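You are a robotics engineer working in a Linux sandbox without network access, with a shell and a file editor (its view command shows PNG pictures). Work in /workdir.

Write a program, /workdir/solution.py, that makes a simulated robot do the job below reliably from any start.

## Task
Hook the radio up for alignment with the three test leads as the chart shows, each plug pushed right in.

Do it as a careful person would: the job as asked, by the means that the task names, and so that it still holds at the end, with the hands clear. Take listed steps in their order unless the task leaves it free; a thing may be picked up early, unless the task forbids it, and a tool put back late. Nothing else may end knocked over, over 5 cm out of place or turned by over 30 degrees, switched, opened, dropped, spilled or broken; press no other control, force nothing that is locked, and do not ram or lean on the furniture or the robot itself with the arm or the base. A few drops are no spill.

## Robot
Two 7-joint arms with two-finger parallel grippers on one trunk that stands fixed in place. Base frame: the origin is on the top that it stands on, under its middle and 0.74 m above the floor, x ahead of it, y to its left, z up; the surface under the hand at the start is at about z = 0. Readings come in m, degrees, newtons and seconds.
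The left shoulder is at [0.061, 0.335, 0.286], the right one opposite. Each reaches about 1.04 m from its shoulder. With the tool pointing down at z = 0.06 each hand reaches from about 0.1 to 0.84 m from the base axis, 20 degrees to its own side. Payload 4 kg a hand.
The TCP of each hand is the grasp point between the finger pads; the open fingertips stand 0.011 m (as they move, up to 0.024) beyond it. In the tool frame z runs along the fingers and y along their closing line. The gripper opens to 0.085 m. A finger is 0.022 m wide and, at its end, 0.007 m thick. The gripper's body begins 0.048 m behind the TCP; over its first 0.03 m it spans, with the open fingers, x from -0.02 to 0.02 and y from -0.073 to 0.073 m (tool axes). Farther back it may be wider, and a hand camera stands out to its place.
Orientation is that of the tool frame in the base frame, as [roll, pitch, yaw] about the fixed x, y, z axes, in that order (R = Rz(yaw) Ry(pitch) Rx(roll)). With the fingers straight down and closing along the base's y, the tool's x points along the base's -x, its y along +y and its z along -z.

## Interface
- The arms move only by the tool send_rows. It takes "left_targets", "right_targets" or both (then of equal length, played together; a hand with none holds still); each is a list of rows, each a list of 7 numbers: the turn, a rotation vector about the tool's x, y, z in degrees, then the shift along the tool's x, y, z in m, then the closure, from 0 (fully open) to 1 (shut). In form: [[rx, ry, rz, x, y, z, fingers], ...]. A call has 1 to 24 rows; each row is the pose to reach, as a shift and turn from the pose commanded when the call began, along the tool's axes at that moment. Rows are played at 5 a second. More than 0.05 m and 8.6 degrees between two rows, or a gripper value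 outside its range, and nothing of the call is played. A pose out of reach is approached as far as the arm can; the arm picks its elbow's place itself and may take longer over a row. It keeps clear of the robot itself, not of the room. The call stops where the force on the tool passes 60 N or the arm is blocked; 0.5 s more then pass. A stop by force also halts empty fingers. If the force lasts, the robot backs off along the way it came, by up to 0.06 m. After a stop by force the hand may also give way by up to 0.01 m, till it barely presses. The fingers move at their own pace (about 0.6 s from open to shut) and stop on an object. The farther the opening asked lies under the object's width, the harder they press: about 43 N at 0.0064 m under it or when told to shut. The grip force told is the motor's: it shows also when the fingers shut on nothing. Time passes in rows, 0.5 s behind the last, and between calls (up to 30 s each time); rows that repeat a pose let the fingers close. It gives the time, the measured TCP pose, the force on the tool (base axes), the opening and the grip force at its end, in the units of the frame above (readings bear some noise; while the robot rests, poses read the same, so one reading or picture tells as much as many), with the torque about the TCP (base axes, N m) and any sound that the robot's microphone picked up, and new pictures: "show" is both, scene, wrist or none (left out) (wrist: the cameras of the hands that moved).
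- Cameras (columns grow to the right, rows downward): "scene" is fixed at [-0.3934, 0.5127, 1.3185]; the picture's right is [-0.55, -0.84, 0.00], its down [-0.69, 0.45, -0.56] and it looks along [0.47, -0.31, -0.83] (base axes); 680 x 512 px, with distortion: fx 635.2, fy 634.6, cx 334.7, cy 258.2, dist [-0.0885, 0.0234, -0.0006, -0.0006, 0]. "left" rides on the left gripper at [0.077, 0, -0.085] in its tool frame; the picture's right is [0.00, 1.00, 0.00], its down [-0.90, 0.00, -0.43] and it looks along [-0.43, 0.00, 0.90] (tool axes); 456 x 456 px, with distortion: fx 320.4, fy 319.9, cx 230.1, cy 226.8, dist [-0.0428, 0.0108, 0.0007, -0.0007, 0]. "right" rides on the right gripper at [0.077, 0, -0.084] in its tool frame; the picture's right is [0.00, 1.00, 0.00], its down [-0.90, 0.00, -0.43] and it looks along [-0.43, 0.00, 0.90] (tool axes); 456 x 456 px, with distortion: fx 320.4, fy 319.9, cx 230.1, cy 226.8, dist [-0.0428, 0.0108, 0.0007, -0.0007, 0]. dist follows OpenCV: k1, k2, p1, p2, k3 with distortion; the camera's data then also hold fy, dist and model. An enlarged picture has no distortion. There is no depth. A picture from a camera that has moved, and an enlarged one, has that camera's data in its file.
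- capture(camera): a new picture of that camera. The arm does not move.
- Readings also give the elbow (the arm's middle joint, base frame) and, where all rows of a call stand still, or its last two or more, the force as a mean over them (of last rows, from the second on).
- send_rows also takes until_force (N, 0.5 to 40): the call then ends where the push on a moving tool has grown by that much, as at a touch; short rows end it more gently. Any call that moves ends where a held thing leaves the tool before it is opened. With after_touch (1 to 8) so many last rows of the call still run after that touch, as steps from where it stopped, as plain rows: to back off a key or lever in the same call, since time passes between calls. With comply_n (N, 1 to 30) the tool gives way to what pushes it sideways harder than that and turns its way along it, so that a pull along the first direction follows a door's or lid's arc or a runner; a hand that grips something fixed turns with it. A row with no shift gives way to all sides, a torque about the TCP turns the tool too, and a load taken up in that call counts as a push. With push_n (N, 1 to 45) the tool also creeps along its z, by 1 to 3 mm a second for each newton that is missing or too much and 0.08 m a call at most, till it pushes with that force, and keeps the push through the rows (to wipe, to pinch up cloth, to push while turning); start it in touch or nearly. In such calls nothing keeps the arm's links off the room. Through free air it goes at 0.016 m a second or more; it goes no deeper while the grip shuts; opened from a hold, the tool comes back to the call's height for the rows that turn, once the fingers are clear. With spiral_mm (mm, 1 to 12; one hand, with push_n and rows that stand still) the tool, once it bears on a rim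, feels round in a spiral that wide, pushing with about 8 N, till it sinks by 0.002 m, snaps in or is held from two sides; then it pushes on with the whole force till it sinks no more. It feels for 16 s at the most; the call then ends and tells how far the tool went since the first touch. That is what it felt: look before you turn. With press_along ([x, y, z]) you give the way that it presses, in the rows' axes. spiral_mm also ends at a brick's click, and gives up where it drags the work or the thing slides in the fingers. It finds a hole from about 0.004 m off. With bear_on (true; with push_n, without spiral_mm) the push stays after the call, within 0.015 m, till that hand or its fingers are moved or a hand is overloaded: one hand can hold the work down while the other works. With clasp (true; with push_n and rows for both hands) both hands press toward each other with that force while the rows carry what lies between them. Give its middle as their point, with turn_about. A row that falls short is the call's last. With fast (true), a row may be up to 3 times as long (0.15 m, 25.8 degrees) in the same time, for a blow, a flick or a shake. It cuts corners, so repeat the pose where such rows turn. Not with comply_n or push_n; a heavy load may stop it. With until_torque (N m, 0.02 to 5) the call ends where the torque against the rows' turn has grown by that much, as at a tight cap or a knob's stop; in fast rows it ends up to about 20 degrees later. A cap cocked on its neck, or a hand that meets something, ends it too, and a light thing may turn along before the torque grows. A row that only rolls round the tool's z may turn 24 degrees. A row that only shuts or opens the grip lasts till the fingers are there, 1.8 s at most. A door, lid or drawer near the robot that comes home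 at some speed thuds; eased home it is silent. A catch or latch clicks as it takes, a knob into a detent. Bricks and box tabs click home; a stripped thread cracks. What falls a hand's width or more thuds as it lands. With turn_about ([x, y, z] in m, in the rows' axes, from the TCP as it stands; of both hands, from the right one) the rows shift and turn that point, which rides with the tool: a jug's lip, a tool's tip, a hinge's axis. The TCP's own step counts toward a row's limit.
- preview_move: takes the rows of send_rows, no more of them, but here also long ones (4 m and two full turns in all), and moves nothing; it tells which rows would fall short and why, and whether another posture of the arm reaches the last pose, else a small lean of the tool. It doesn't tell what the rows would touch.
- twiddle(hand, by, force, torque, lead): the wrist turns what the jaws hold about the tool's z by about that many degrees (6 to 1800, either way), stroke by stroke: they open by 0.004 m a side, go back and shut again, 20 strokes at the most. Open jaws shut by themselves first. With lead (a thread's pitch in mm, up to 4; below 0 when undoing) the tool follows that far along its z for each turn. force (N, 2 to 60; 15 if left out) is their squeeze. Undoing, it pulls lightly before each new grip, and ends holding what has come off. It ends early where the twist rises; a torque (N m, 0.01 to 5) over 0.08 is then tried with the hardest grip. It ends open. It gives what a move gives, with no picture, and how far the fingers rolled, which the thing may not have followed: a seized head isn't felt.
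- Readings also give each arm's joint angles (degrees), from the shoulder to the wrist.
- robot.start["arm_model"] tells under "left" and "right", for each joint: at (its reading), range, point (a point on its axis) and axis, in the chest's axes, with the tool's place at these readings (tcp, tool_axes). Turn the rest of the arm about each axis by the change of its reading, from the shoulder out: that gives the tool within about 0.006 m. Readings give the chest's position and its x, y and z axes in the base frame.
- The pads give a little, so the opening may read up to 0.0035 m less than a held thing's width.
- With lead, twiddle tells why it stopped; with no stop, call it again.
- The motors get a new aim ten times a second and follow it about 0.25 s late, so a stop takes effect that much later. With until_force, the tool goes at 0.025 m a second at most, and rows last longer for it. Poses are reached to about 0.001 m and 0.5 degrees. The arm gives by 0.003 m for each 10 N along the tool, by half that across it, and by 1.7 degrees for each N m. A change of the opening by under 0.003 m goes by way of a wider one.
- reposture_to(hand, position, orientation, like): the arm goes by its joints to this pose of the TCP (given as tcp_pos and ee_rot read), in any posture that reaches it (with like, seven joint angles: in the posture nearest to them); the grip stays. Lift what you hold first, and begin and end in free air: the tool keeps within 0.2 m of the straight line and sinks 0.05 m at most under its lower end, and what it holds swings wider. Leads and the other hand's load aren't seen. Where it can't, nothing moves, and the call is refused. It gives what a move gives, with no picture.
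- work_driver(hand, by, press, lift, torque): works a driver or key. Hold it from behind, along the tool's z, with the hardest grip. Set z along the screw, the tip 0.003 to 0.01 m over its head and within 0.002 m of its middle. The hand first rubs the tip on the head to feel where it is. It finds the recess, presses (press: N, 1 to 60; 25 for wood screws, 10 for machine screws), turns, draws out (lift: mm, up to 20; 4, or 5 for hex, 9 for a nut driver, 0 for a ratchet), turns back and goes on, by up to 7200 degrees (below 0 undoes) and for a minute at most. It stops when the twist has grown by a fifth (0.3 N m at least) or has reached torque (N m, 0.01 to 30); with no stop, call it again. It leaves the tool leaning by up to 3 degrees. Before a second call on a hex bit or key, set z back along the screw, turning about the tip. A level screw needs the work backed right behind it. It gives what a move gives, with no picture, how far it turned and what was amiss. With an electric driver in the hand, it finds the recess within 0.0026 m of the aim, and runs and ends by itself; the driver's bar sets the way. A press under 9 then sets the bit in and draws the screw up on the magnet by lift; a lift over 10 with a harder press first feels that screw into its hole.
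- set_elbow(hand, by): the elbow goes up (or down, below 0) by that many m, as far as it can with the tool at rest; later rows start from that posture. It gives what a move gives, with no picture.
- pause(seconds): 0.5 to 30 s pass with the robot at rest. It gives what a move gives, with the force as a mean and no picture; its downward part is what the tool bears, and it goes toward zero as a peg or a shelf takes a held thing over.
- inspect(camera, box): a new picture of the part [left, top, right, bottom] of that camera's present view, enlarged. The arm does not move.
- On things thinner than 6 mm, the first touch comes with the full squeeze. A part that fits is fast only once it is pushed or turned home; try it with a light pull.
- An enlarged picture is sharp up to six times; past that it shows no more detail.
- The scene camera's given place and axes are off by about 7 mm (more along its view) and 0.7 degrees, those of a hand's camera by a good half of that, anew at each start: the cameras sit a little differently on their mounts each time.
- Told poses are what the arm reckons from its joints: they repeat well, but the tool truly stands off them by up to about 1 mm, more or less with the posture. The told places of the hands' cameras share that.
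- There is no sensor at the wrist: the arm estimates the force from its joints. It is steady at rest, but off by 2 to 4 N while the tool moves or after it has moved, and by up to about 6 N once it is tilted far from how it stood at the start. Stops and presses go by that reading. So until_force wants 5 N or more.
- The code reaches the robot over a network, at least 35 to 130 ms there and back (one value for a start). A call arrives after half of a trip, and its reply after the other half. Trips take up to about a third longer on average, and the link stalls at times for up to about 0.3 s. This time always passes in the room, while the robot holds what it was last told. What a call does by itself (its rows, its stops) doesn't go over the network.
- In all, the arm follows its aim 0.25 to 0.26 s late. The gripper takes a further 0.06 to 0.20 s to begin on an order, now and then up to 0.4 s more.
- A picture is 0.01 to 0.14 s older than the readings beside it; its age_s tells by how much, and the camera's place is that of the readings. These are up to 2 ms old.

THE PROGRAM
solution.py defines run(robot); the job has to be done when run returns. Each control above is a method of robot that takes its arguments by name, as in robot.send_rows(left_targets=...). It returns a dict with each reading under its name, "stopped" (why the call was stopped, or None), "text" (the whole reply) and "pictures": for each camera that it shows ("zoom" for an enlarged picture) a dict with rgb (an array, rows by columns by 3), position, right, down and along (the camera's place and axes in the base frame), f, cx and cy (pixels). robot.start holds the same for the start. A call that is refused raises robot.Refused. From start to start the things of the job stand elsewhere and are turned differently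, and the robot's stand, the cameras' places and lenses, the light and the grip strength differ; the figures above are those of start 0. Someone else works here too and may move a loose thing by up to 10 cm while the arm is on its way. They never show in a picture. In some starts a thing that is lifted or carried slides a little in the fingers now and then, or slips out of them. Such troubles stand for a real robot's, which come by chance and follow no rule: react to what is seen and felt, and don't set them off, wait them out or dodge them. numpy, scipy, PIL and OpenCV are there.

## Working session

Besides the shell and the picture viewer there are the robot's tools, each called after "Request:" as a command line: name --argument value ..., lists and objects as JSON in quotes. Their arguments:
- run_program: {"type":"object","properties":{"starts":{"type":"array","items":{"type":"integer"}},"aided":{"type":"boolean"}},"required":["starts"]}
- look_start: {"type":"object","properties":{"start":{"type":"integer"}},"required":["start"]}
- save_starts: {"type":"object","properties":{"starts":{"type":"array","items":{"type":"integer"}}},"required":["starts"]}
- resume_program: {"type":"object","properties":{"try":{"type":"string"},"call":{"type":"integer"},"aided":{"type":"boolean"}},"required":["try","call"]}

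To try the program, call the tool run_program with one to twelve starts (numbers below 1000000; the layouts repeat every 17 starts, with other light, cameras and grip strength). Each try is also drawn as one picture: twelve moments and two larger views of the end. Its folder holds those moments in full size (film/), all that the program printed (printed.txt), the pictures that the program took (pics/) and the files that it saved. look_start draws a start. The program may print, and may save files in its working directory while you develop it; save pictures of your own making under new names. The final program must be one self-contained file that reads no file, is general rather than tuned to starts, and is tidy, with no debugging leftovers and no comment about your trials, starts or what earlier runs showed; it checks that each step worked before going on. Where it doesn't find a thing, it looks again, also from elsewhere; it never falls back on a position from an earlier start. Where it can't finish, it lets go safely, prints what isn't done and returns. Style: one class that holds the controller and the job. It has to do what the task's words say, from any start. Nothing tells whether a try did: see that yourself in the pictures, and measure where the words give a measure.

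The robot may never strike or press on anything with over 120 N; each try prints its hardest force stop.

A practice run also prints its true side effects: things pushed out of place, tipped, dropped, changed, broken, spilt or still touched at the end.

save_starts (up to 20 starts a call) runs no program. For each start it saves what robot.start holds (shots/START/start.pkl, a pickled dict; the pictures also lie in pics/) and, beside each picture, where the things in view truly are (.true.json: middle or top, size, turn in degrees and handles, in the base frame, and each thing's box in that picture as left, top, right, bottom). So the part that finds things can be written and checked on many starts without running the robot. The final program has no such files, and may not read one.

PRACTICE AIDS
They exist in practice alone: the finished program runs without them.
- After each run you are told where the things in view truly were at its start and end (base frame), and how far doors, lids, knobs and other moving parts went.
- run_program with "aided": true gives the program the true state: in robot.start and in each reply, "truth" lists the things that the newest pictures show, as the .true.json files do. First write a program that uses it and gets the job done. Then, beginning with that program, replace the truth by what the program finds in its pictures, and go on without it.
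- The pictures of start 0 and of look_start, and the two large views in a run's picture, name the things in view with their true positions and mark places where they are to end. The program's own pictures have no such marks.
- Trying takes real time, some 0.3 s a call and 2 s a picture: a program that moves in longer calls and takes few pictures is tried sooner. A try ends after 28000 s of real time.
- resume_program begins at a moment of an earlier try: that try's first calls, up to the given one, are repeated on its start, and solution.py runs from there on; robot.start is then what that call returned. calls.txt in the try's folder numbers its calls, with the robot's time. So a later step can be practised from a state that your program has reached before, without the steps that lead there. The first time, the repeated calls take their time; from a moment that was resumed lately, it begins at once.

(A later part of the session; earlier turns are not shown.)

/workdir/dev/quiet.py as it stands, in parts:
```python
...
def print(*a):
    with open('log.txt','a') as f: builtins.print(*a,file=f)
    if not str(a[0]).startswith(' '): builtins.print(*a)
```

```bash
cd /workdir && cat dev/p2_room.py dev/p3_vis.py dev/p4_ctrl.py
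```

```text
def arm_postures(arm, position, axes, near, rng, seeds):
    """Postures for each of several poses: the joint angles, and the pose that each row reaches."""
    which = np.repeat(np.arange(len(position)), seeds)
    q = rng.uniform(arm["range"][:, 0], arm["range"][:, 1], (len(which), 7))
    q[::seeds] = near
    q, reached = arm_solve(arm, position[which], axes[which], q, 30)
    q, which = q[reached], which[reached]
    if not len(q):
        return q, which
    q = np.vstack([q, q * [1, -1, 1, 1, 1, 1, 1] + [180, 0, 180, 0, 0, 0, 0]])
    q = np.vstack([q, q * [1, 1, 1, 1, 1, -1, 1] + [0, 0, 0, 0, 180, 0, 180]])
    which = np.tile(which, 4)
    q, reached = arm_solve(arm, position[which], axes[which], q, 5)
    q = (q + 180) % 360 - 180
    reached &= joint_room(arm, q) > JOINT_MARGIN
    return q[reached], which[reached]


def arm_follow(arm, q, positions, axes):
    """Postures that the arm takes along paths of poses (paths by steps), and which paths it can follow."""
    q = np.broadcast_to(q, (len(positions), 7))
    limit = np.minimum(JOINT_MARGIN, joint_room(arm, q) - 1)
    track, followed = [], np.ones(len(q), bool)
    for k in range(positions.shape[1]):
        after, reached = arm_solve(arm, positions[:, k], axes[:, k], q, 4)
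        followed &= reached & (np.abs(after - q).max(1) < 20) & (joint_room(arm, after) > limit)
        track.append(after)
        q = after
    return np.stack(track, 1), followed


def tool_balls(opening):
    """Balls (x, y, z, radius) in the tool frame that cover wrist, cameras, gripper and fingers."""
    half = opening / 2
    reach = FINGERTIP - 0.013 * (opening / FULL_OPENING) ** 2
    balls = [(0, 0, z, 0.05) for z in (-0.26, -0.22, -0.18, -0.145)]
    balls += [(0, 0, -0.112, 0.047), (0.083, 0, -0.098, 0.027), (0.055, 0, -0.152, 0.03)]
    for s in (-1, 1):
        balls += [(0.055, s * 0.03, -0.152, 0.03), (0, s * 0.02, -0.078, 0.028), (0, s * 0.05, -0.075, 0.027),
                  (0, s * (0.03 + half / 2), -0.045, 0.025), (0, s * (half + 0.012), reach - 0.045, 0.017),
                  (0, s * (half + 0.006), reach - 0.024, 0.012)]
        balls += [(x, s * (half + 0.004), reach - 0.004, 0.004) for x in (-0.007, 0.007)]
    return np.array(balls)


def arm_balls(arm, q, tool):
    """Centres and radii of balls that cover the arm: 5 of the column, 6 upper arm, 6 forearm, then the tool."""
    tcp, axes, places, _ = arm_frames(arm, q)
    shoulder, elbow, wrist = places[:, 1:2], places[:, 3:4], places[:, 5:6]
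    share = np.linspace(0, 1, 7)[1:, None]
    column = shoulder - UP * np.linspace(0.25, 0, 5)[:, None]
    centres = np.concatenate([column, shoulder + share * (elbow - shoulder), elbow + share * (wrist - elbow),
                              tcp[:, None] + tool[:, :3] @ axes.transpose(0, 2, 1)], 1)
    radii = np.r_[[0.055] * 4, 0.07, [0.06] * 5, 0.075, [0.055] * 5, 0.06, tool[:, 3]]
    return centres.astype(np.float32), radii.astype(np.float32)


def ball_gap(centres, radii, other_centres, other_radii):
    """Least gap between two sets of balls, for each posture."""
    squared = ((centres ** 2).sum(-1)[..., None] + (other_centres ** 2).sum(-1)[..., None, :]
               - 2 * centres @ np.swapaxes(other_centres, -1, -2))
    return ((np.sqrt(np.maximum(squared, 0)) - other_radii).min(-1) - radii).min(-1)


def box(low, high, origin=np.zeros(3), axes=np.eye(3)):
    """A box between two corners of a frame, as its middle, axes and half sizes."""
    low, high = np.array(low, float), np.array(high, float)
    return origin + axes @ (low + high) / 2, axes, np.abs(high - low) / 2


def box_distance(points, boxes):
    """Distance of points from the nearest box; below zero inside."""
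    flat = np.ascontiguousarray(np.reshape(points, (-1, 3)).T, np.float32)
    nearest = np.full(flat.shape[1], np.inf, np.float32)
    for middle, axes, half in boxes:
        out = np.abs(np.float32(axes.T) @ flat - np.float32(axes.T @ middle)[:, None]) - np.float32(half)[:, None]
        distance = np.sqrt((np.maximum(out, 0) ** 2).sum(0)) + np.minimum(out.max(0), 0)
        nearest = np.minimum(nearest, distance)
    return nearest.reshape(np.shape(points)[:-1])


def place_frame(place):
    """Origin and axes of a place (x, y, turn) on the bench."""
    return np.array([place[0], place[1], 0.0]), turn(UP * np.radians(place[2]))


def placed(place, points):
    origin, axes = place_frame(place)
    return origin + points @ axes.T


def chart_frame(place):
    """Origin (middle of the lower edge) and axes of the leaning chart."""
    origin, axes = place_frame(place)
    return origin, axes @ turn(LEFT * np.radians(CHART_LEAN))


def picture_axes(picture):
    return np.column_stack([picture["right"], picture["down"], picture["along"]])


def grip_place(slant, depth):
    """Middle of the plug's body in the tool frame, its axis `depth` inside the foremost corner of the pads."""
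    s, c = np.sin(np.radians(slant)), np.cos(np.radians(slant))
    corner = np.array([-0.011 * np.clip((90 - slant) / 25, -1, 1), 0, FINGERTIP])
    return corner + depth * np.array([c, 0, -s]) + 0.003 * np.array([s, 0, c])


def grip_slant(grip):
    return np.degrees(np.arctan2(grip.along[0], grip.along[2]))
SLANTS=(30,35,40,45)


class HookUp:
    """The controller and the job."""

    def __init__(self, robot):
        self.robot = robot
        self.state = dict(robot.start)
        self.rng = np.random.default_rng(1)
        self.arms = {hand: read_arm(robot.start, hand) for hand in HANDS}
        self.opening = {hand: FULL_OPENING for hand in HANDS}
        self.held = {hand: None for hand in HANDS}
        self.mounts = {}
        for hand in HANDS:
            tcp, axes = self.pose(hand)
            picture = robot.start["pictures"][hand]
            self.mounts[hand] = axes.T @ (picture["position"] - tcp), axes.T @ picture_axes(picture)
        self.camera_error = {camera: np.zeros(6) for camera in (*HANDS, "scene")}
        self.board = None
        self.chart = None
        self.places = {}
        self.seated = {}
        self.colour = None

    # ------------------------------------------------------------ readings

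    def pose(self, hand):
        axes = Rotation.from_euler("xyz", self.state[f"{hand}_ee_rot"], degrees=True).as_matrix()
        return np.array(self.state[f"{hand}_tcp_pos"], float), axes

    def joints(self, hand):
        return np.array(self.state[f"{hand}_joint angles"], float)

    def force(self, hand):
        return np.array(self.state[f"{hand}_ft_force"], float)

    def width(self, hand):
        return self.state[f"{hand}_width"]

    def held_plug(self, hand):
        """The plug in that hand, in the base frame."""
        tcp, axes = self.pose(hand)
        return Plug(tcp + axes @ self.held[hand].centre, axes @ self.held[hand].along)

    def socket(self, name):
        instrument, offset = SOCKETS[name]
        return placed(self.places[instrument], np.array([SOCKET_ROW, offset, PANEL_HEIGHT]))

    # ------------------------------------------------------------ the room

    def obstacles(self):
        """Boxes for bench, walls, shelf, mast and the things of the job; generous ones for what is not found yet."""
        middle, doubt = (0.0, 0.14) if self.board is None else (self.board[1], 0.0)
        boxes = [box([-1, -2, -1], [2, 2, 0]), box([0.70, -2, -1], [2, 2, 2]), box([0.44, -2, 0.69], [1, 2, 1.3]),
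                 box([-2, -2, -1], [2, middle + doubt - 0.635, 2]), box([0, middle + 0.68, 0], [1, 2, 0.05]),
                 box([-0.3, -0.05, 0], [0.06, 0.05, 0.2]), box([-0.4, -0.1, 0.2], [0.0, 0.1, 1.0])]
        if self.board is None:
            boxes.append(box([0.12, -0.5, 0], [0.34, 0.5, 0.09]))
        else:
            boxes.append(box([-0.085, -0.35, 0], [0.085, 0.35, 0.012], *place_frame(self.board)))
        for name, place in self.places.items():
            half = INSTRUMENTS[name][1] / 2
            boxes.append(box([-PANEL_DEPTH / 2, -half, 0], [PANEL_DEPTH / 2, half, PANEL_HEIGHT], *place_frame(place)))
            if name != "speaker":
                boxes.append(box([0.01, 0.008 - half, 0], [0.038, 0.046 - half, 0.081], *place_frame(place)))
        if self.chart is None:
            boxes.append(box([0, -0.5, 0], [0.1, 0.5, CHART_LENGTH], *chart_frame(np.array([0.32, 0, 0]))))
        else:
            half = CHART_WIDTH / 2 + 0.008
            boxes.append(box([-0.008, -half, 0], [0.03, half, CHART_LENGTH + 0.008], *chart_frame(self.chart)))
            boxes.append(box([0.1, -half, 0], [0.2, half, 0.18], *place_frame(self.chart)))
        for name in self.seated:
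            boxes.append(box([-0.009, -0.009, 0], [0.009, 0.009, 0.06], self.socket(name)))
        return boxes

    def arches(self):
        """Boxes round the leads that are in place, which the hands keep out of where they can."""
        ends = [np.array([self.socket(name) for name in pair.values()]) for pair in CHART.values()
                if all(name in self.seated for name in pair.values())]
        return [box(pair.min(0) - [0.02, 0.005, 0], pair.max(0) + [0.02, 0.005, 0.2]) for pair in ends]

    def clearance(self, hand, q):
        """For each posture the least gap to the room and the robot, and the gap to the leads in place."""
        other = OTHER[hand]
        tool = tool_balls(self.width(hand))
        if self.held[hand] is not None:
            tip = self.held[hand].centre + self.held[hand].along * (BODY_LENGTH / 2)
            tool = np.vstack([tool, [*tip, 0.0]])
        centres, radii = arm_balls(self.arms[hand], q.reshape(-1, 7), tool)
        beside, beside_radii = arm_balls(self.arms[other], self.joints(other), tool_balls(self.width(other)))
        gap = np.min([(box_distance(centres[:, 5:], self.obstacles()) - radii[5:]).min(1),
                      ball_gap(centres[:, 5:], radii[5:], beside[0], beside_radii) - 0.015,
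                      ball_gap(centres[:, 16:], radii[16:], centres[:, :9], radii[:9]) - 0.008], 0)
        lead_gap = (box_distance(centres[:, 16:], self.arches()) - radii[16:]).min(1)
        return gap.reshape(q.shape[:-1]), lead_gap.reshape(q.shape[:-1])

    # ------------------------------------------------------------ planning

    def rate(self, hand, q, goals, which):
        """Cost of standing at the goals in these postures; infinite where the moves that follow would fail."""
        arm = self.arms[hand]
        track, followed = q[:, None], np.ones(len(q), bool)
        if len(goals[0].then):
            corners = np.array([[goal.position, *goal.then] for goal in goals])[which]
            legs = np.linspace(corners[:, :-1], corners[:, 1:], 4, axis=2)[:, :, 1:].reshape(len(q), -1, 3)
            axes = np.array([goal.axes for goal in goals])[which]
            after, followed = arm_follow(arm, q, legs, np.repeat(axes[:, None], legs.shape[1], 1))
            track = np.concatenate([track, after], 1)
        gap, lead_gap = self.clearance(hand, track)
        elbow_height = arm_frames(arm, q)[2][:, 3, 2]
        cost = (np.array([goal.cost for goal in goals])[which]
                + np.maximum(25 - joint_room(arm, track).min(1), 0) ** 2 / 200
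                + 40 * np.maximum(0.03 - gap[:, 0], 0) + 40 * np.maximum(0.01 - lead_gap.min(1), 0)
                + 4 * np.maximum(0.62 - elbow_height, 0))
        return np.where(followed & (gap[:, 0] > 0.001) & (gap.min(1) > -0.001), cost, np.inf)

    def postures(self, hand, goals):
        """Postures that serve any of the goals: the joint angles, their goal and their cost."""
        q, which = arm_postures(self.arms[hand], np.array([goal.position for goal in goals]),
                                np.array([goal.axes for goal in goals]), self.joints(hand), self.rng,
                                int(np.clip(600 // len(goals), 6, 80)))
        cost = self.rate(hand, q, goals, which) if len(q) else np.zeros(0)
        usable = np.isfinite(cost)
        return q[usable], which[usable], cost[usable]

    def plan(self, hand, goals, by_rows, spread):
        """The best of many ways to any of the goals, as its cost, its goal and its postures; None if none is clear.

        Ways run through joint space with one bend. By rows the arm places its elbow itself, so there the postures
        are those that it will take.
        """
        arm, now = self.arms[hand], self.joints(hand)
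        q, which, cost = self.postures(hand, goals)
        if not len(q):
            return None
        order = np.argsort(cost + norm(q - now) / 100)
        chosen = np.r_[order[:30], order[(len(order) * self.rng.random(130) ** 3).astype(int)]]
        q, which, cost = q[chosen], which[chosen], cost[chosen]
        scatter = spread * self.rng.random((len(q), 1, 1)) * (np.arange(len(q)) >= 30)[:, None, None]
        share = np.linspace(0, 1, 33)[1:, None]
        bend = 1 - np.abs(2 * share - 1)
        track = now + share * (q - now)[:, None] + bend * scatter * self.rng.normal(0, 25, (len(q), 1, 7))
        followed = joint_room(arm, track).min(1) > min(JOINT_MARGIN, joint_room(arm, now) - 1)
        if by_rows:
            positions, axes = arm_frames(arm, track.reshape(-1, 7))[:2]
            positions, axes = positions.reshape(len(q), -1, 3), axes.reshape(len(q), -1, 3, 3)
            if self.held[hand] is not None:
                here = arm_frames(arm, now)[0]
                positions = here + share * (positions[:, -1:] - here)
                positions += bend * scatter * self.rng.normal([0, 0, 0.01], 0.015, (len(q), 1, 3))
            track, followed = arm_follow(arm, now, positions, axes)
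        track, which, cost = track[followed], which[followed], cost[followed]
        if not len(track):
            return None
        if by_rows:
            cost = self.rate(hand, track[:, -1], goals, which)
        gap, lead_gap = self.clearance(hand, track)
        least = np.minimum(0, self.clearance(hand, now[None])[0] - 0.002 + 0.1 * np.maximum(share[:, 0] - 0.1, 0))
        cost = (cost + norm(np.diff(track, axis=1)).sum(1) / 100 + 60 * np.maximum(0.03 - gap, 0).mean(1)
                + 100 * np.maximum(0.02 - lead_gap, 0).mean(1))
        cost[(gap < least).any(1)] = np.inf
        best = np.argmin(cost)
        if np.isinf(cost[best]):
            return None
        return cost[best], goals[which[best]], np.vstack([now, track[best]])

    # ------------------------------------------------------------ moving

    def send(self, hand, shifts, twists=None, **options):
        """Plays shifts and turns (rotation vectors), given in the base axes from the present pose."""
        axes = self.pose(hand)[1]
        shifts = np.atleast_2d(shifts)
        twists = np.zeros_like(shifts) if twists is None else twists
        closure = np.full((len(shifts), 1), 1 - self.opening[hand] / FULL_OPENING)
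        rows = np.hstack([np.degrees(twists @ axes), shifts @ axes, closure])
        reply = self.robot.send_rows(**{f"{hand}_targets": rows.tolist()}, **options)
        self.state.update(reply)
        return reply

    def follow(self, hand, positions, axes, pace=0.03):
        """Moves the tool along a path of poses, easing in and out, by `pace` a row at most."""
        turns = Rotation.from_matrix(axes)
        rows = np.maximum(norm(np.diff(positions, axis=0)) / pace,
                          np.degrees((turns[1:] * turns[:-1].inv()).magnitude()) / 7.0)
        clock = np.r_[0, np.cumsum(1.5 * rows + 1e-6)]
        calls = int(np.ceil(clock[-1] / 24))
        count = max(2, int(np.ceil(clock[-1] / calls)))
        share = np.arange(1, count + 1) / count
        for call in range(calls):
            times = np.minimum((call + share ** 2 * (3 - 2 * share)) * clock[-1] / calls, clock[-1])
            tcp, now = self.pose(hand)
            shifts = np.column_stack([np.interp(times, clock, column) for column in np.transpose(positions)]) - tcp
            twists = (Slerp(clock, turns)(times) * Rotation.from_matrix(now.T)).as_rotvec()
            try:
                stopped = self.send(hand, shifts, twists)["stopped"]
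            except self.robot.Refused as refusal:
                stopped = str(refusal)
            if stopped or norm(self.pose(hand)[0] - tcp - shifts[-1]) > 0.008:
                raise Setback(f"the {hand} hand did not get through ({stopped or 'it fell short'})")

    def slide(self, hand, position, axes=None, pace=0.02):
        """Moves the tool in a straight line."""
        tcp, now = self.pose(hand)
        self.follow(hand, np.array([tcp, position]), np.array([now, now if axes is None else axes]), pace)

    def swing(self, hand, track):
        """Moves an empty hand by its joints along a planned way. Tells whether the robot took it."""
        middle = track[len(track) // 2]
        direct = norm(middle - (track[0] + track[-1]) / 2) < 1
        for q in track[-1:] if direct else (middle, track[-1]):
            position, axes = arm_frames(self.arms[hand], q)[:2]
            orientation = Rotation.from_matrix(axes[0]).as_euler("xyz", degrees=True)
            try:
                self.state.update(self.robot.reposture_to(hand=hand, position=position[0].tolist(),
                                                          orientation=orientation.tolist(), like=q.tolist()))
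            except self.robot.Refused:
                return False
            if self.state["stopped"]:
                raise Setback(f"the {hand} arm was stopped ({self.state['stopped']})")
        return True

    def travel(self, hand, goals, what):
        """Brings the hand to the best of the goals that it can get to, and returns that goal."""
        for spread in (0.6, 1.2, 2.0, 3.0, 3.0) if goals else ():
            rows = self.plan(hand, goals, True, spread)
            joints = self.plan(hand, goals, False, spread) if self.held[hand] is None else None
            if joints and (not rows or joints[0] < rows[0] - 0.7) and self.swing(hand, joints[2]):
                return joints[1]
            if rows and norm(rows[2][0] - self.joints(hand)) < 1:
                self.follow(hand, *arm_frames(self.arms[hand], rows[2])[:2],
                            pace=0.045 if self.held[hand] is None else 0.022)
                return rows[1]
        raise Setback(f"the {hand} hand finds no way to {what}")

    def set_opening(self, hand, opening):
        if opening != self.opening[hand]:
            self.opening[hand] = opening
            self.send(hand, np.zeros((2, 3)))
        if opening > 0:
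            self.held[hand] = None

    def wait(self, seconds):
        self.state.update(self.robot.pause(seconds=seconds))

    def view_goal(self, hand, target, axes, distance, cost=0.0, aside=0.0):
        """The goal with these tool axes from which the camera sees the target clear of the fingers."""
        place, camera = self.mounts[hand]
        return Goal(target - axes @ (place + distance * camera @ unit([aside, -0.25, 1])), axes, cost)

    def park(self, hand):
        """Takes an empty hand out of the way, to its own side."""
        tcp = self.pose(hand)[0]
        if SIDE[hand] * tcp[1] > 0.29 and tcp[2] > 0.3:
            return
        self.travel(hand, [Goal(np.array([x, SIDE[hand] * y, 0.34]), slanted_axes(-UP, heading(way), 0), 5 * (0.45 - y))
                           for x, y, way in product((0.3, 0.4), (0.3, 0.37, 0.45), range(0, 360, 45))], "its rest")
```

```bash
cd /workdir && cat dev/p6_job.py dev/aided.py dev/quiet.py
```

```text
    # ------------------------------------------------------------ the job

    def anchor(self, hand):
        """Where the other end of the lead is held or plugged in; None if it is loose."""
        if self.held[OTHER[hand]] is not None:
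            return self.held_plug(OTHER[hand]).centre
        for name in CHART[self.colour].values():
            if name in self.seated:
                return self.socket(name) + UP * BODY_LENGTH / 2
        return None

    def grasp_goals(self, plug, slants):
        """Goals just over a lying plug, from which the fingertips come down to a grip with these slants."""
        goals = []
        floor = plug.centre[2] - box_distance(plug.centre, self.obstacles())
        lying = abs(plug.along[2]) < 0.35
        top = unit(UP - plug.along * plug.along[2] + 1e-3 * AHEAD)
        rolls, skews = ((0,), (0, -12, 12)) if lying else (range(-180, 180, 30), (0,))
        for slant, roll, skew in product(slants, rolls, skews):
            along = turn(UP * np.radians(skew)) @ plug.along
            axes = slanted_axes(along, turn(along * np.radians(roll)) @ top, slant)
            grip = plug.centre - axes @ grip_place(slant, 0.0062)
            lowest = grip[2] + axes[2, 2] * FINGERTIP - abs(axes[2, 0]) * 0.011
            if lying:
                grip[2] += np.clip(floor + 0.0008 - lowest, -0.003, 0.0)
            back = unit(UP - axes[:, 2])
            cost = abs(slant - 35) / 10 + abs(skew) / 6 + abs(roll) / 90 * (1 - abs(plug.along[2]))
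            goals.append(Goal(grip + 0.05 * back, axes, cost, (grip, grip + 0.05 * back + 0.03 * UP)))
        return goals

    def close_on(self, hand, plug):
        """Shuts the fingers on the plug and checks by their opening that they have its body."""
        self.set_opening(hand, 0.0)
        if not self.has_body(hand):
            width = self.width(hand)
            self.let_go(hand)
            raise Setback(f"the {hand} hand missed the {self.colour} plug (opening {width:.4f} m)")
        tcp, axes = self.pose(hand)
        self.held[hand] = Plug(axes.T @ (plug.centre - tcp) * [1, 0, 1], unit(axes.T @ plug.along * [1, 0, 1]))

    def has_body(self, hand):
        return 0.0105 < self.width(hand) < 0.0165

    def let_go(self, hand):
        """Opens the fingers and draws the hand back."""
        self.set_opening(hand, PLUG_OPENING)
        tcp, axes = self.pose(hand)
        self.slide(hand, tcp - 0.06 * axes[:, 2])

    def pick_up(self):
        """Finds a loose plug of the lead and takes it off whatever it lies on."""
        plugs = self.search()
        options = []
        for plug, hand in product(plugs, HANDS):
            if SIDE[hand] * plug.centre[1] > -0.3:
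                self.set_opening(hand, PLUG_OPENING)
                cost = self.postures(hand, self.grasp_goals(plug, SLANTS))[2]
                if len(cost):
                    options.append((cost.min() - 5 * SIDE[hand] * np.clip(plug.centre[1], -0.2, 0.2), hand, plug))
        if not options:
            raise Setback(f"no {self.colour} plug lies where a hand can grip it")
        _, hand, plug = min(options, key=lambda option: option[0])
        self.park(OTHER[hand])
        for _ in range(4):
            goal = self.travel(hand, self.grasp_goals(plug, SLANTS), f"the {self.colour} plug")
            before, plug = plug, self.look_again(hand, plug)
            if norm(plug.centre - before.centre) < 0.006 and plug.along @ before.along > 0.995:
                break
        else:
            raise Setback(f"the {self.colour} plug does not stay in place")
        shift = plug.centre - before.centre
        self.slide(hand, goal.then[0] + shift, pace=0.008)
        self.close_on(hand, plug)
        self.slide(hand, goal.then[1] + shift, pace=0.015)

    def hang(self, hand):
        """Lifts the held plug until the other one hangs free, and brings that over the instruments."""
        def goals_over(spots, ways):
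            return [Goal(np.array([*spot, HANG_HEIGHT]) + 0.04 * heading(way), slanted_axes(-UP, heading(way), lean),
                         cost + abs(lean - 20) / 40) for (spot, cost), way, lean in product(spots, ways, (5, 20, 35))]

        self.park(OTHER[hand])
        here = self.held_plug(hand).centre
        if here[2] < HANG_HEIGHT - 0.1:
            spots = [np.array([x, here[1] + y]) for x, y in product((0.2, 0.26, 0.32), (-0.1, -0.05, 0, 0.05, 0.1))]
            self.travel(hand, goals_over([(spot, 15 * norm(spot - here[:2])) for spot in spots],
                                         SIDE[hand] * np.arange(30, 300, 40)), "lift the lead")
        target = np.clip(self.socket(CHART[self.colour][OTHER[hand]])[1], -0.14, 0.14)
        spots = []
        for x, y in product((0.22, 0.26, 0.3), (-0.1, -0.05, 0, 0.05, 0.1)):
            room = box_distance(np.array([x, target + y, HANG_HEIGHT - HANG_DROP]), self.arches())
            spots.append(((x, target + y), 12 * abs(y) + 10 * abs(x - 0.26) + 60 * max(0.08 - room, 0)))
        self.travel(hand, goals_over(spots, SIDE[hand] * np.arange(30, 170, 30)), "offer the lead")

    def hand_over(self, giver):
        """Lets the other hand take the plug that hangs from the giver's."""
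        hand = OTHER[giver]
        self.hang(giver)
        self.set_opening(hand, 0.06)
        plug = self.watch_hanging(hand)
        goals = []
        for way in range(-30, 140, 15):
            axes = slanted_axes(plug.along, heading(SIDE[hand] * way), 35)
            grip = plug.centre - axes @ grip_place(35, 0.0105)
            goals.append(Goal(grip - 0.05 * axes[:, 2], axes, abs(way - 50) / 60, (grip,)))
        goal = self.travel(hand, goals, "the hanging plug")
        plug = self.look_again(hand, plug)
        self.slide(hand, plug.centre - goal.axes @ grip_place(35, 0.0105), pace=0.012)
        self.close_on(hand, plug)

    def socket_goals(self, hand, name):
        """Goals that hold the plug upright just over the socket."""
        grip, goals = self.held[hand], []
        for way in range(-60, 170, 10):
            axes = slanted_axes(-UP, heading(SIDE[hand] * way), grip_slant(grip))
            home = self.socket(name) + UP * BODY_LENGTH / 2 - axes @ grip.centre
            goals.append(Goal(home + UP * (PIN_LENGTH[self.colour] + 0.02), axes, abs(way - 55) / 40,
                              (home, home - 0.06 * axes[:, 2])))
        return goals

    def stand_by(self, hand, name):
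        """Brings the hand to its own side of the socket, from where its camera sees the other hand's plug go in."""
        target, anchor = self.socket(name) + 0.02 * UP, self.anchor(hand)
        goals = []
        for way, lean, distance, aside in product(range(0, 100, 15), (25, 35), (0.26, 0.3, 0.35), (-0.25, 0.25)):
            goal = self.view_goal(hand, target, slanted_axes(-UP, heading(SIDE[hand] * way), lean), distance,
                                  abs(way - 50) / 40 + 5 * distance, aside)
            slack = self.held[hand] is None or norm(goal.position - anchor) < LEAD_SPAN
            if slack and SIDE[hand] * (goal.position - target)[1] > 0.08:
                goals.append(goal)
        self.travel(hand, goals, f"watch {name}")

    def push_home(self, hand, gap):
        """Pushes the plug straight down, its pin `gap` over the socket. Tells whether it entered and snapped."""
        start, rest = self.pose(hand)[0], self.force(hand)[2]
        depth = gap + PIN_LENGTH[self.colour]
        sent, push, snapped = 0.0, 0.0, False
        step = gap + 0.005
        while step > 0.0005 and sent < depth + 0.02:
            count = int(np.ceil(step / 0.0015))
            reply = self.send(hand, -UP * step * np.minimum(np.arange(1, count + 3) / count, 1)[:, None])
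            snapped |= "snap" in reply["text"]
            sent += step
            sunk, push = start[2] - self.pose(hand)[0][2], self.force(hand)[2] - rest
            if reply["stopped"] or (sunk < gap + 0.002 and push > 9 and not snapped):
                break
            step = min(0.015, max(depth - sunk - 0.002, 0) + 0.0003 * (24 - push)) if push < 21 else 0
        entered = snapped or sunk > gap + 0.003
        self.send(hand, UP * np.linspace(0, max(sent - sunk, 0) if entered else sent, 5)[1:, None])
        return entered, snapped

    def plug_in(self, hand, name):
        """Sets the held plug over the socket by sight, pushes it home and lets go."""
        self.stand_by(OTHER[hand], name)
        self.travel(hand, self.socket_goals(hand, name), name)
        reach = BODY_LENGTH / 2 + PIN_LENGTH[self.colour]
        for _ in range(8):
            plug, mouth = self.sight_plug(hand, name)
            tcp, axes = self.pose(hand)
            righting = turn(np.cross(plug.along, -UP))
            miss = plug.centre + reach * plug.along - mouth
            if norm(miss[:2]) > 0.0012 or plug.along[2] > -0.9997 or not 0.002 < miss[2] < 0.01:
                self.slide(hand, mouth + UP * (reach + 0.006) + righting @ (tcp - plug.centre), righting @ axes, 0.006)
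                continue
            entered, snapped = self.push_home(hand, miss[2])
            if snapped:
                self.seated[name] = self.colour
                self.let_go(hand)
                return
        raise Setback(f"the {self.colour} plug does not go into {name}")

    def connect(self, colour):
        """Works on one lead until both its plugs are in, going on from wherever a setback leaves things."""
        self.colour = colour
        for _ in range(10):
            empty = {side: name for side, name in CHART[colour].items() if name not in self.seated}
            if not empty:
                return
            try:
                for hand in HANDS:
                    if self.held[hand] is not None and not self.has_body(hand):
                        self.let_go(hand)
                holders = sorted((hand for hand in HANDS if self.held[hand] is not None),
                                 key=lambda hand: self.pose(hand)[0][2])
                if not holders:
                    self.pick_up()
                elif len(holders) < len(empty):
                    self.hand_over(holders[0])
                else:
                    self.plug_in(holders[0], empty.get(holders[0]) or empty[OTHER[holders[0]]])
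            except Setback as setback:
                print(f"{colour} lead: {setback}")

    def run(self):
        self.survey()
        for colour in ("red", "blue", "yellow"):
            self.connect(colour)
        for hand in HANDS:
            self.park(hand)


def run(robot):
    HookUp(robot).run()

import pickle, time
class Aided(HookUp):
    n=0
    def truth(s,cam,tag,target=None,span=0.1):
        bx=[0,0,456,456] if cam!='scene' else [0,0,680,512]
        if target is not None:
            tcp,axes=s.pose(cam); p,C=s.mounts[cam]; q=(axes@C).T@(target-tcp-axes@p); w=int(np.clip(320*span/q[2],76,456))
            l,t=np.clip(228+320*q[:2]/q[2]-w/2,0,456-w).astype(int).tolist(); bx=[l,t,l+w,t+w]
        rep=s.robot.inspect(camera=cam,box=bx); s.n+=1
        if 'pictures' in rep:
            pickle.dump(dict(pic=rep['pictures']['zoom'],truth=rep['truth'],cam=cam,colour=s.colour,held={h:None if g is None else tuple(g) for h,g in s.held.items()},target=target,st={k:v for k,v in s.state.items() if k.startswith(('left','right','time'))}),open(f'd{s.n:03d}_{tag}_{cam}.pkl','wb'))
        return rep['truth']
    def plugs(s,T,hint=None):
        out=[]
        for t in T:
            if t['name']==s.colour+' plug':
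                ti=np.radians(t['tilt']); d=heading(t['yaw']+270)*np.sin(ti)-UP*np.cos(ti)
                if t['tilt']<30: d=-UP
                out.append(Plug(np.array(t['centre'])-d*(PIN_LENGTH[s.colour]-.01)/2,d))
        return out
    def travel(s,hand,goals,what):
        t=time.process_time(); g=super().travel(hand,goals,what)
        print(f"  {s.state['time']} {hand} {what} {s.pose(hand)[0].round(3)} q {s.joints(hand).round()} cost {g.cost:.1f} w {s.width(hand)} cpu {time.process_time()-t:.1f}"); return g
    def send(s,hand,*a,**k):
        r=super().send(hand,*a,**k)
        if 'heard' in r['text'] or r['stopped']: print('   !',r['time'],r['stopped'],r.get('heard'))
        return r
    def push_home(s,hand,gap):
        r=super().push_home(hand,gap); print('   push',r,s.force(hand)); s.truth(hand,'home',s.held_plug(hand).centre,.09); return r
    def close_on(s,hand,plug):
        super().close_on(hand,plug); s.truth(hand,'grip',s.held_plug(hand).centre+plug.along*.01,.09)
    def note(s,T):
        for t in T:
            pl=np.array([*t['centre'][:2],t.get('yaw',0)+90])
            if t['name']=='test board': s.board=pl
            if t['name']=='hook-up chart': s.chart=np.r_[placed(pl,np.array([-.0965,0,0]))[:2],pl[2]]
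            for k in INSTRUMENTS:
                if k in t['name']:
                    s.places[k]=pl
                    if s.board is None: s.board=np.r_[placed(pl,-LEFT*INSTRUMENTS[k][0])[:2],pl[2]]
        for k in INSTRUMENTS: s.places.setdefault(k,np.r_[placed(s.board,LEFT*INSTRUMENTS[k][0])[:2],s.board[2]])
    def survey(s):
        s.note(s.truth('scene','survey'))
        for hand in HANDS[::-1]:
            s.park(OTHER[hand])
            tg=np.array([s.board[0]-.03,SIDE[hand]*.08+s.board[1]*.5,PANEL_HEIGHT])
            for ways,leans,dist in [((150,165,180),(10,20),.36),((100,115),(0,10),.27),((30,45,60),(20,30),.27)]:
                s.travel(hand,[s.view_goal(hand,tg,slanted_axes(-UP,heading(SIDE[hand]*w),l),dist) for w in ways for l in leans],'survey')
                s.note(s.truth(hand,'survey'))
    def search(s):
        hand='right' if s.colour=='blue' else 'left'
        s.park(OTHER[hand]); s.set_opening(hand,FULL_OPENING)
        tg=np.array([.25,s.board[1]+SIDE[hand]*.48,0])
        s.travel(hand,[s.view_goal(hand,tg,slanted_axes(-UP,heading(w),l),.45,abs(l+15)/10+abs(a)*3,a) for w in range(0,360,30) for l in (-15,0) for a in(-.25,0,.25)],'search')
        P=s.plugs(s.truth(hand,'search'))
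        if not P: P=s.plugs(s.truth('scene','search'))
        if not P: raise Setback('none')
        s.truth(hand,'far',P[0].centre,.11)
        return [p for p in P if all(norm(p.centre-s.socket(n))>.02 for n in s.seated)]
    def look_again(s,hand,plug):
        P=s.plugs(s.truth(hand,'near',plug.centre,.11))
        if not P: raise Setback('gone')
        return min(P,key=lambda p:norm(p.centre-plug.centre))
    def watch_hanging(s,hand):
        tcp,axes=s.pose(OTHER[hand]); tg=tcp-.04*unit(axes[:,0]*[1,1,0])-UP*HANG_DROP
        s.travel(hand,[s.view_goal(hand,tg,slanted_axes(-UP,heading(SIDE[hand]*w),l),.25,abs(w-50)/50+abs(l-40)/20) for w in range(-15,120,15) for l in (30,40,50)],'watch')
        s.truth(hand,'swing'); s.wait(25)
        P=s.plugs(s.truth(hand,'hang',tg,.2))
        if not P: raise Setback('no hanging plug')
        p=min(P,key=lambda p:norm(p.centre-tg)); print('   hang off',(p.centre-tg).round(3)); return p
    def sight_plug(s,hand,name):
        g=s.held_plug(hand); tg=(g.centre+UP*.02+s.socket(name))/2
        T=s.truth(hand,'own',tg,.11); s.truth(OTHER[hand],'side',tg,.11); s.note(T)
        p=min(s.plugs(T),key=lambda p:norm(p.centre-g.centre)); print('   sight',((p.centre-g.centre)*1000).round(1),[t['tilt'] for t in T if t['name']==s.colour+' plug'])
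        return Plug(p.centre,g.along),s.socket(name)
def run(robot):
    a=Aided(robot); a.run(); a.truth('scene','end')

import builtins
def print(*a):
    with open('log.txt','a') as f: builtins.print(*a,file=f)
    if not str(a[0]).startswith(' '): builtins.print(*a)
```

```bash
cd /workdir && head -60 runs/012_start0/log.txt | cut -c1-170; ls runs/012_start0 | head -60 | tr '\n' ' '
```

```text
  5.2 left its rest [0.3  0.45 0.34] q [-24.  -6.   3. 106.   0.  80. 117.] cost 0.0 w 0.0851 cpu 0.6
  8.3 right survey [ 0.161 -0.137  0.334] q [ -3. -29. -43. 114. -13.  80. 144.] cost 0.0 w 0.0851 cpu 0.4
  13.3 right survey [ 0.213 -0.115  0.25 ] q [ -21.   29. -102.  118.   30.   71.  151.] cost 0.0 w 0.0851 cpu 0.4
  28.1 right survey [ 0.252 -0.186  0.237] q [-114.  -31.  -91.  119.  -38.   94.   -5.] cost 0.0 w 0.0851 cpu 0.5
  31.6 right its rest [ 0.299 -0.451  0.34 ] q [-127.  -28.  -62.  104.  -25.   90.  -22.] cost 0.0 w 0.0851 cpu 0.5
  38.5 left survey [0.166 0.044 0.336] q [ 26.  -7. -44. 106.   2.  71. 140.] cost 0.0 w 0.0851 cpu 0.5
  41.4 left survey [0.212 0.002 0.249] q [ 14.  26. -71. 104.  26.  69. 152.] cost 0.0 w 0.0851 cpu 0.4
  48.5 left survey [0.238 0.085 0.237] q [-19.   8. -47. 124. 150. -56. 111.] cost 0.0 w 0.0851 cpu 0.4
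  63.4 left search [0.181 0.407 0.349] q [-42. -28.  11. 119. -10.  86.  82.] cost 0.0 w 0.0851 cpu 0.4
  74.8 left the red plug [0.201 0.361 0.068] q [-26.  56. -30. 116.  20.  72. 157.] cost 0.0 w 0.0336 cpu 0.9
  88.8 left lift the lead [0.174 0.33  0.53 ] q [-21. -40. -24.  92.  12. 102. 134.] cost 0.6 w 0.014 cpu 0.4
  93.7 left offer the lead [0.226 0.053 0.53 ] q [  4. -12. -47.  74.  -1.  95. 158.] cost 0.0 w 0.014 cpu 0.4
  98.9 right watch [ 0.302 -0.038  0.337] q [-118.  -17. -120.  102.  -49.   92.  -53.] cost 0.2 w 0.0598 cpu 0.5
   hang off [ 0.013 -0.002 -0.006]
  126.5 right the hanging plug [0.303 0.003 0.246] q [-119.  -31. -128.  100.  -51.   90.  -39.] cost 0.1 w 0.0598 cpu 0.6
  143.5 left watch AERIAL [0.204 0.129 0.238] q [-22.  10. -42. 125. -28.  66. -50.] cost 1.4 w 0.014 cpu 0.3
  146.0 right AERIAL [0.203 0.024 0.131] q [-108.  -35. -131.  124.  -68.   69.  -28.] cost 0.1 w 0.014 cpu 0.4
   sight [ 0.4  0.4 -1.9] [2, 8]
   sight [ 0.6 -0.  -2.4] [2, 8]
   push (np.False_, False) [-0.2  0.  -2.5]
   sight [ 0.6  0.1 -1.6] [2, 8]
   sight [ 0.3 -0.8 -1.5] [2, 8]
   sight [ 0.4 -0.2 -2.5] [2, 8]
   ! 161.3 None snap
   push (True, True) [0.5 3.5 0.9]
  169.9 right watch RF OUT [0.206 0.025 0.238] q [-103.  -23. -127.  113.  -52.   78.  -46.] cost 1.4 w 0.0343 cpu 0.6
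  172.6 left RF OUT [0.212 0.127 0.13 ] q [ -8.  32. -38. 126. -14.  48. -48.] cost 0.6 w 0.014 cpu 0.5
   sight [-0.5 -0.4  0.2] [0, 8]
   sight [-0.5 -0.1 -0.5] [0, 8]
   push (np.False_, False) [ 1.4  1.2 -3.2]
   sight [ 0.2 -0.1 -0.8] [0, 8]
   push (np.False_, False) [-0.9  0.4 -5.2]
   sight [-0.2 -0.9 -0.8] [0, 8]
   push (np.False_, False) [ 0.1  0.7 -4.2]
   sight [-0.6  0.2 -0.4] [0, 8]
   push (np.False_, False) [-1.3  1.2 -3.6]
   sight [-0.5 -0.7 -0.5] [0, 8]
   push (np.False_, False) [-0.2  0.4 -4.1]
   sight [ 0.4 -0.  -0.6] [0, 8]
   push (np.False_, False) [-0.7  0.  -4.2]
   sight [ 0.2 -0.  -0.8] [0, 8]
   push (np.False_, False) [ 0.2  1.2 -3.5]
red lead: the red plug does not go into RF OUT
  202.6 right watch RF OUT [0.206 0.025 0.239] q [-103.  -23. -127.  112.  -52.   78.  -46.] cost 1.4 w 0.0343 cpu 0.5
  204.4 left RF OUT [0.213 0.126 0.13 ] q [ -8.  32. -38. 126. -14.  48. -48.] cost 0.6 w 0.014 cpu 0.4
   sight [ 0.1 -0.1 -0. ] [0, 8]
   sight [ 0.1 -0.  -0.2] [0, 8]
   push (np.False_, False) [ 1.7  1.6 -1.8]
   sight [-0.3 -0.4  0.2] [0, 8]
   push (np.False_, False) [ 0.1  0.2 -2.7]
   sight [-0.2 -0.3 -0.5] [0, 8]
   push (np.False_, False) [ 0.1  1.3 -4.6]
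   sight [ 0.1 -0.5 -0.5] [0, 8]
   push (np.False_, False) [ 0.1 -0.3 -4.9]
   sight [ 0.2 -0.3 -0.5] [0, 8]
   push (np.False_, False) [ 0.8  0.6 -4.7]
   sight [0.1 0.1 0.2] [0, 8]
   push (np.False_, False) [ 0.8  0.7 -3.3]
   sight [-0.5 -0.1 -0.2] [0, 8]
red lead: the red plug does not go into RF OUT
calls.txt d001_survey_scene.pkl d002_survey_right.pkl d003_survey_right.pkl d004_survey_right.pkl d005_survey_left.pkl d006_survey_left.pkl d007_survey_left.pkl d008_search_left.pkl d009_far_left.pkl d010_near_left.pkl d011_grip_left.pkl d012_swing_right.pkl d013_hang_right.pkl d014_near_right.pkl d015_grip_right.pkl d016_own_right.pkl d017_side_left.pkl d018_own_right.pkl d019_side_left.pkl d020_home_right.pkl d021_own_right.pkl d022_side_left.pkl d023_own_right.pkl d024_side_left.pkl d025_own_right.pkl d026_side_left.pkl d027_home_right.pkl d028_own_left.pkl d029_side_right.pkl d030_own_left.pkl d031_side_right.pkl d032_home_left.pkl d033_own_left.pkl d034_side_right.pkl d035_home_left.pkl d036_own_left.pkl d037_side_right.pkl d038_home_left.pkl d039_own_left.pkl d040_side_right.pkl d041_home_left.pkl d042_own_left.pkl d043_side_right.pkl d044_home_left.pkl d045_own_left.pkl d046_side_right.pkl d047_home_left.pkl d048_own_left.pkl d049_side_right.pkl d050_home_left.pkl d051_own_left.pkl d052_side_right.pkl d053_own_left.pkl d054_side_right.pkl d055_home_left.pkl d056_own_left.pkl d057_side_right.pkl d058_home_left.pkl d059_own_left.pkl 
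```

View /workdir/runs/012_start11/film.png

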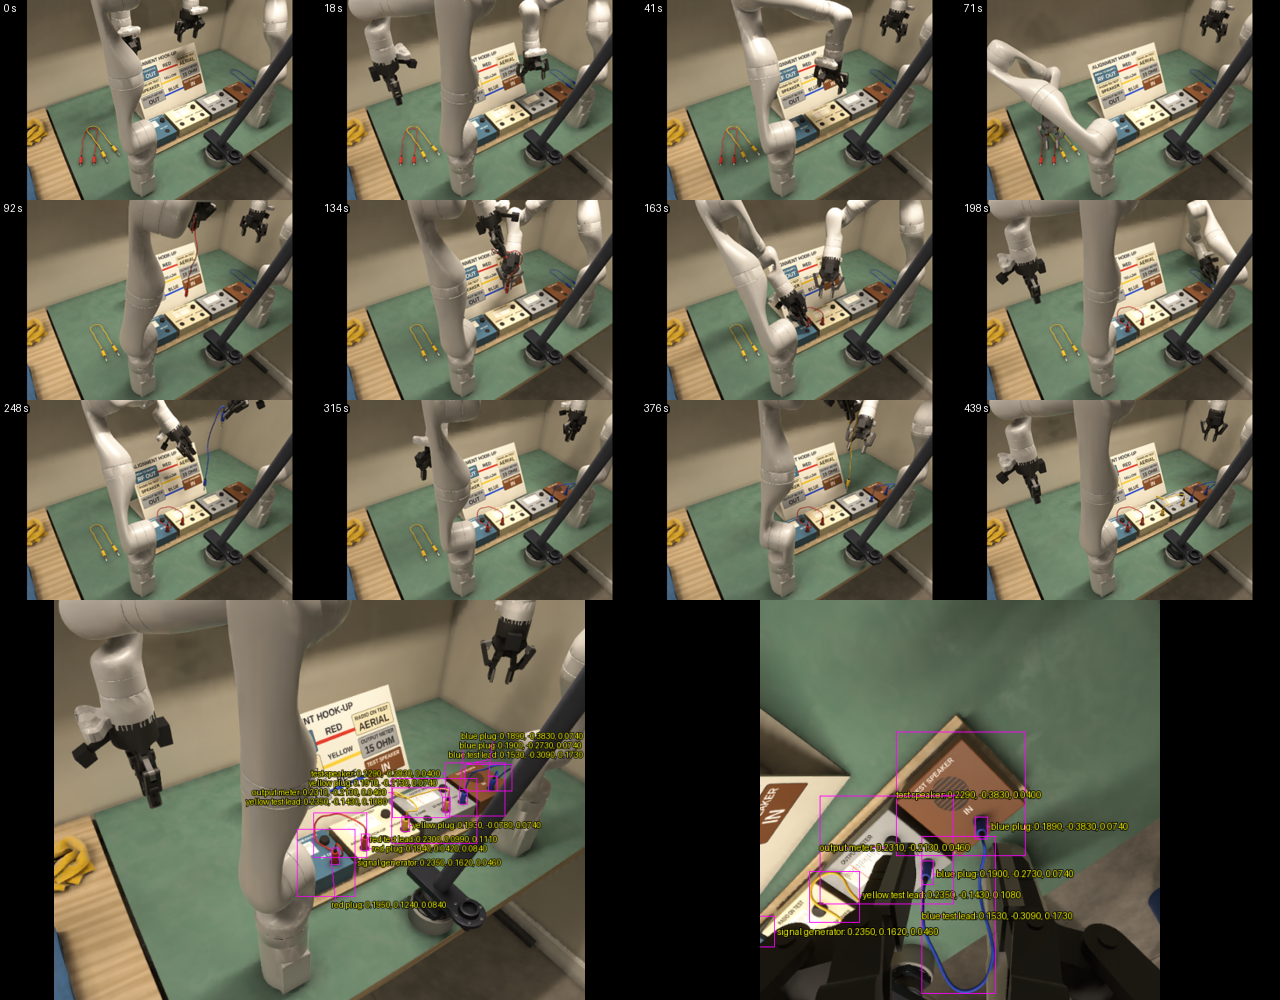

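```bash
cd /workdir && cat dev/tile.py && cat > dev/pk.py <<'E'
import sys,pickle,numpy as np,cv2
out,nc,sz=sys.argv[1],int(sys.argv[2]),int(sys.argv[3])
ims=[]
for f in sys.argv[4:]:
    d=pickle.load(open(f,'rb')); im=cv2.resize(np.ascontiguousarray(d['pic']['rgb'][...,::-1]),(sz,sz),interpolation=cv2.INTER_AREA)
    cv2.putText(im,f.split('/')[-1][:-4],(3,12),0,.4,(255,255,255),1); ims.append(im)
while len(ims)%nc: ims.append(ims[0]*0)
cv2.imwrite(out,np.vstack([np.hstack(ims[i:i+nc]) for i in range(0,len(ims),nc)]))
E
python3 dev/pk.py dev/v.png 3 420 runs/012_start0/d0{18,19,20,30,31,32}_*; sed -n 55,90p runs/012_start0/calls.txt | cut -c1-200
```

```text
import sys, cv2, numpy as np
out=sys.argv[1]; nc=int(sys.argv[2]); sz=int(sys.argv[3]); ims=[]
for f in sys.argv[4:]:
    im=cv2.imread(f); s=sz/max(im.shape[:2]); im=cv2.resize(im,None,fx=s,fy=s,interpolation=cv2.INTER_AREA if s<1 else cv2.INTER_CUBIC)
    cv2.putText(im,f.split('/')[-1][:-4],(3,14),0,0.5,(255,0,255),1); ims.append(im)
H=max(i.shape[0] for i in ims); W=max(i.shape[1] for i in ims)
ims=[np.pad(i,((0,H-i.shape[0]),(0,W-i.shape[1]),(0,0))) for i in ims]
while len(ims)%nc: ims.append(np.zeros_like(ims[0]))
cv2.imwrite(out,np.vstack([np.hstack(ims[i:i+nc]) for i in range(0,len(ims),nc)]))
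55 150.1 s send_rows
56 152.7 s send_rows
57 154.1 s send_rows
58 154.1 s inspect
59 154.2 s inspect
60 154.2 s inspect
61 155.2 s send_rows
62 155.2 s inspect
63 155.3 s inspect
64 156.2 s send_rows
65 156.3 s inspect
66 156.4 s inspect
67 158.7 s send_rows
68 161.3 s send_rows
69 162.8 s send_rows
70 164.0 s send_rows
71 165.3 s send_rows
72 165.3 s inspect
73 166.5 s send_rows
74 168.1 s send_rows
75 169.9 s send_rows
76 172.6 s send_rows
77 172.6 s inspect
78 172.7 s inspect
79 174.0 s send_rows
80 174.1 s inspect
81 174.1 s inspect
82 176.5 s send_rows
83 177.8 s send_rows
84 177.9 s inspect
85 177.9 s inspect
86 178.0 s inspect
87 180.4 s send_rows
88 181.7 s send_rows
89 181.8 s inspect
90 181.8 s inspect
```

View /workdir/dev/v.png

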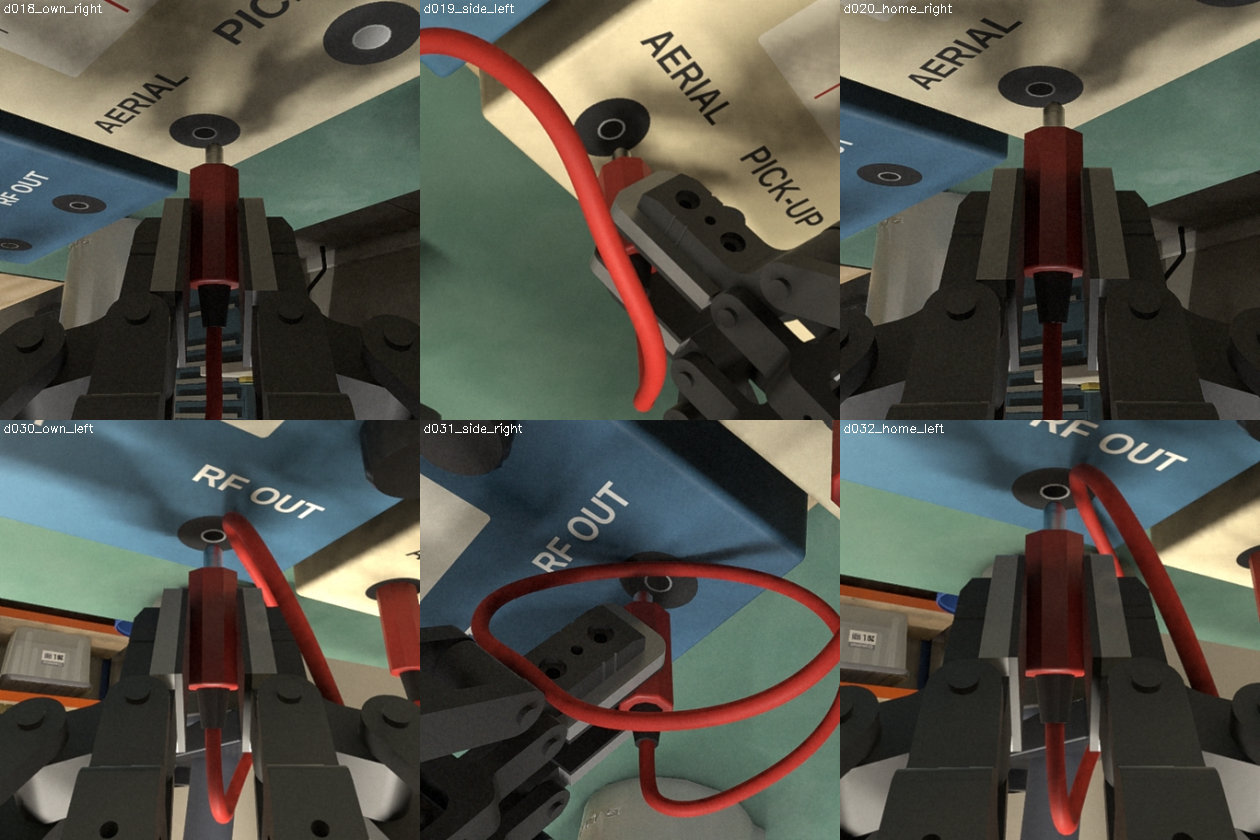

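```bash
cd /workdir && python3 dev/pk.py dev/v.png 3 456 runs/012_start0/d00{2,5,8}_* runs/012_start3/d00{2,4,7}_* ; python3 - <<'E'
import pickle,glob,numpy as np
for f in ['runs/012_start0/d008_search_left.pkl','runs/012_start0/d009_far_left.pkl']:
    d=pickle.load(open(f,'rb')); print({k:(v if k!='rgb' else v.shape) for k,v in d['pic'].items()})
print(d['truth'][:3])
from scipy.spatial.transform import Rotation as R
for s in range(6):
    st=pickle.load(open(f'shots/{s}/start.pkl','rb'))
    for h in('left','right'):
        p=st['pictures'][h]; A=R.from_euler('xyz',st[h+'_ee_rot'],degrees=True).as_matrix()
        print(s,h,(A.T@(np.array(p['position'])-st[h+'_tcp_pos'])).round(4),(A.T@p['along']).round(3),p['f'],p['cx'],p['cy'])
E
```

```text
{'position': array([0.2261, 0.3798, 0.449 ]), 'right': array([-0.4991, -0.8665, -0.0047]), 'down': array([-0.8517,  0.4896,  0.1869]), 'along': array([-0.1596,  0.0974, -0.9823]), 'f': 308.8, 'cx': 229.5, 'cy': 227.2, 'age_s': 0.033, 'rgb': (456, 456, 3)}
{'position': array([0.2261, 0.3798, 0.449 ]), 'right': array([-0.4992, -0.8664, -0.0047]), 'down': array([-0.8516,  0.4897,  0.1869]), 'along': array([-0.1596,  0.0974, -0.9823]), 'f': 1866.6, 'cx': 222.5, 'cy': 261.9, 'age_s': 0.016, 'rgb': (456, 456, 3)}
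[{'name': 'red test lead', 'centre': [0.27, 0.414, 0.003], 'corners': [[0.184, 0.416, 0.007], [0.186, 0.361, 0.007], [0.344, 0.417, 0.002], [0.334, 0.452, 0.002]], 'top_z': 0.007}, {'name': 'red plug', 'centre': [0.16, 0.415, 0.007], 'size': [0.014, 0.014, 0.052], 'yaw': -88.0, 'tilt': 90, 'foot_top_z': [0.0, 0.014]}, {'name': 'red plug', 'centre': [0.162, 0.36, 0.007], 'size': [0.014, 0.014, 0.052], 'yaw': -88.0, 'tilt': 90, 'foot_top_z': [0.0, 0.014]}]
0 left [ 0.0766 -0.0003 -0.083 ] [-0.43   0.     0.903] 320.4 230.1 226.8
0 right [ 0.0774  0.     -0.0829] [-0.431  0.     0.902] 320.4 230.1 226.8
1 left [ 0.0766 -0.0002 -0.0832] [-0.429  0.003  0.903] 320.4 230.1 226.8
1 right [ 0.0774 -0.0001 -0.0837] [-0.428  0.002  0.904] 320.4 230.1 226.8
2 left [ 0.0771 -0.0004 -0.0831] [-0.43   0.001  0.903] 320.4 230.1 226.8
2 right [ 0.0766 -0.0005 -0.0835] [-0.43   0.001  0.903] 320.4 230.1 226.8
3 left [ 0.0766  0.0001 -0.0834] [-0.43   0.001  0.903] 320.4 230.1 226.8
3 right [ 0.0766  0.     -0.0833] [-0.43   0.001  0.903] 320.4 230.1 226.8
4 left [ 0.0769  0.0001 -0.0835] [-0.432 -0.001  0.902] 320.4 230.1 226.8
4 right [ 0.0766  0.0004 -0.0834] [-0.431  0.     0.902] 320.4 230.1 226.8
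5 left [ 0.077   0.0003 -0.0831] [-0.43   0.001  0.903] 320.4 230.1 226.8
5 right [ 0.0764 -0.     -0.0834] [-0.43   0.     0.903] 320.4 230.1 226.8
```

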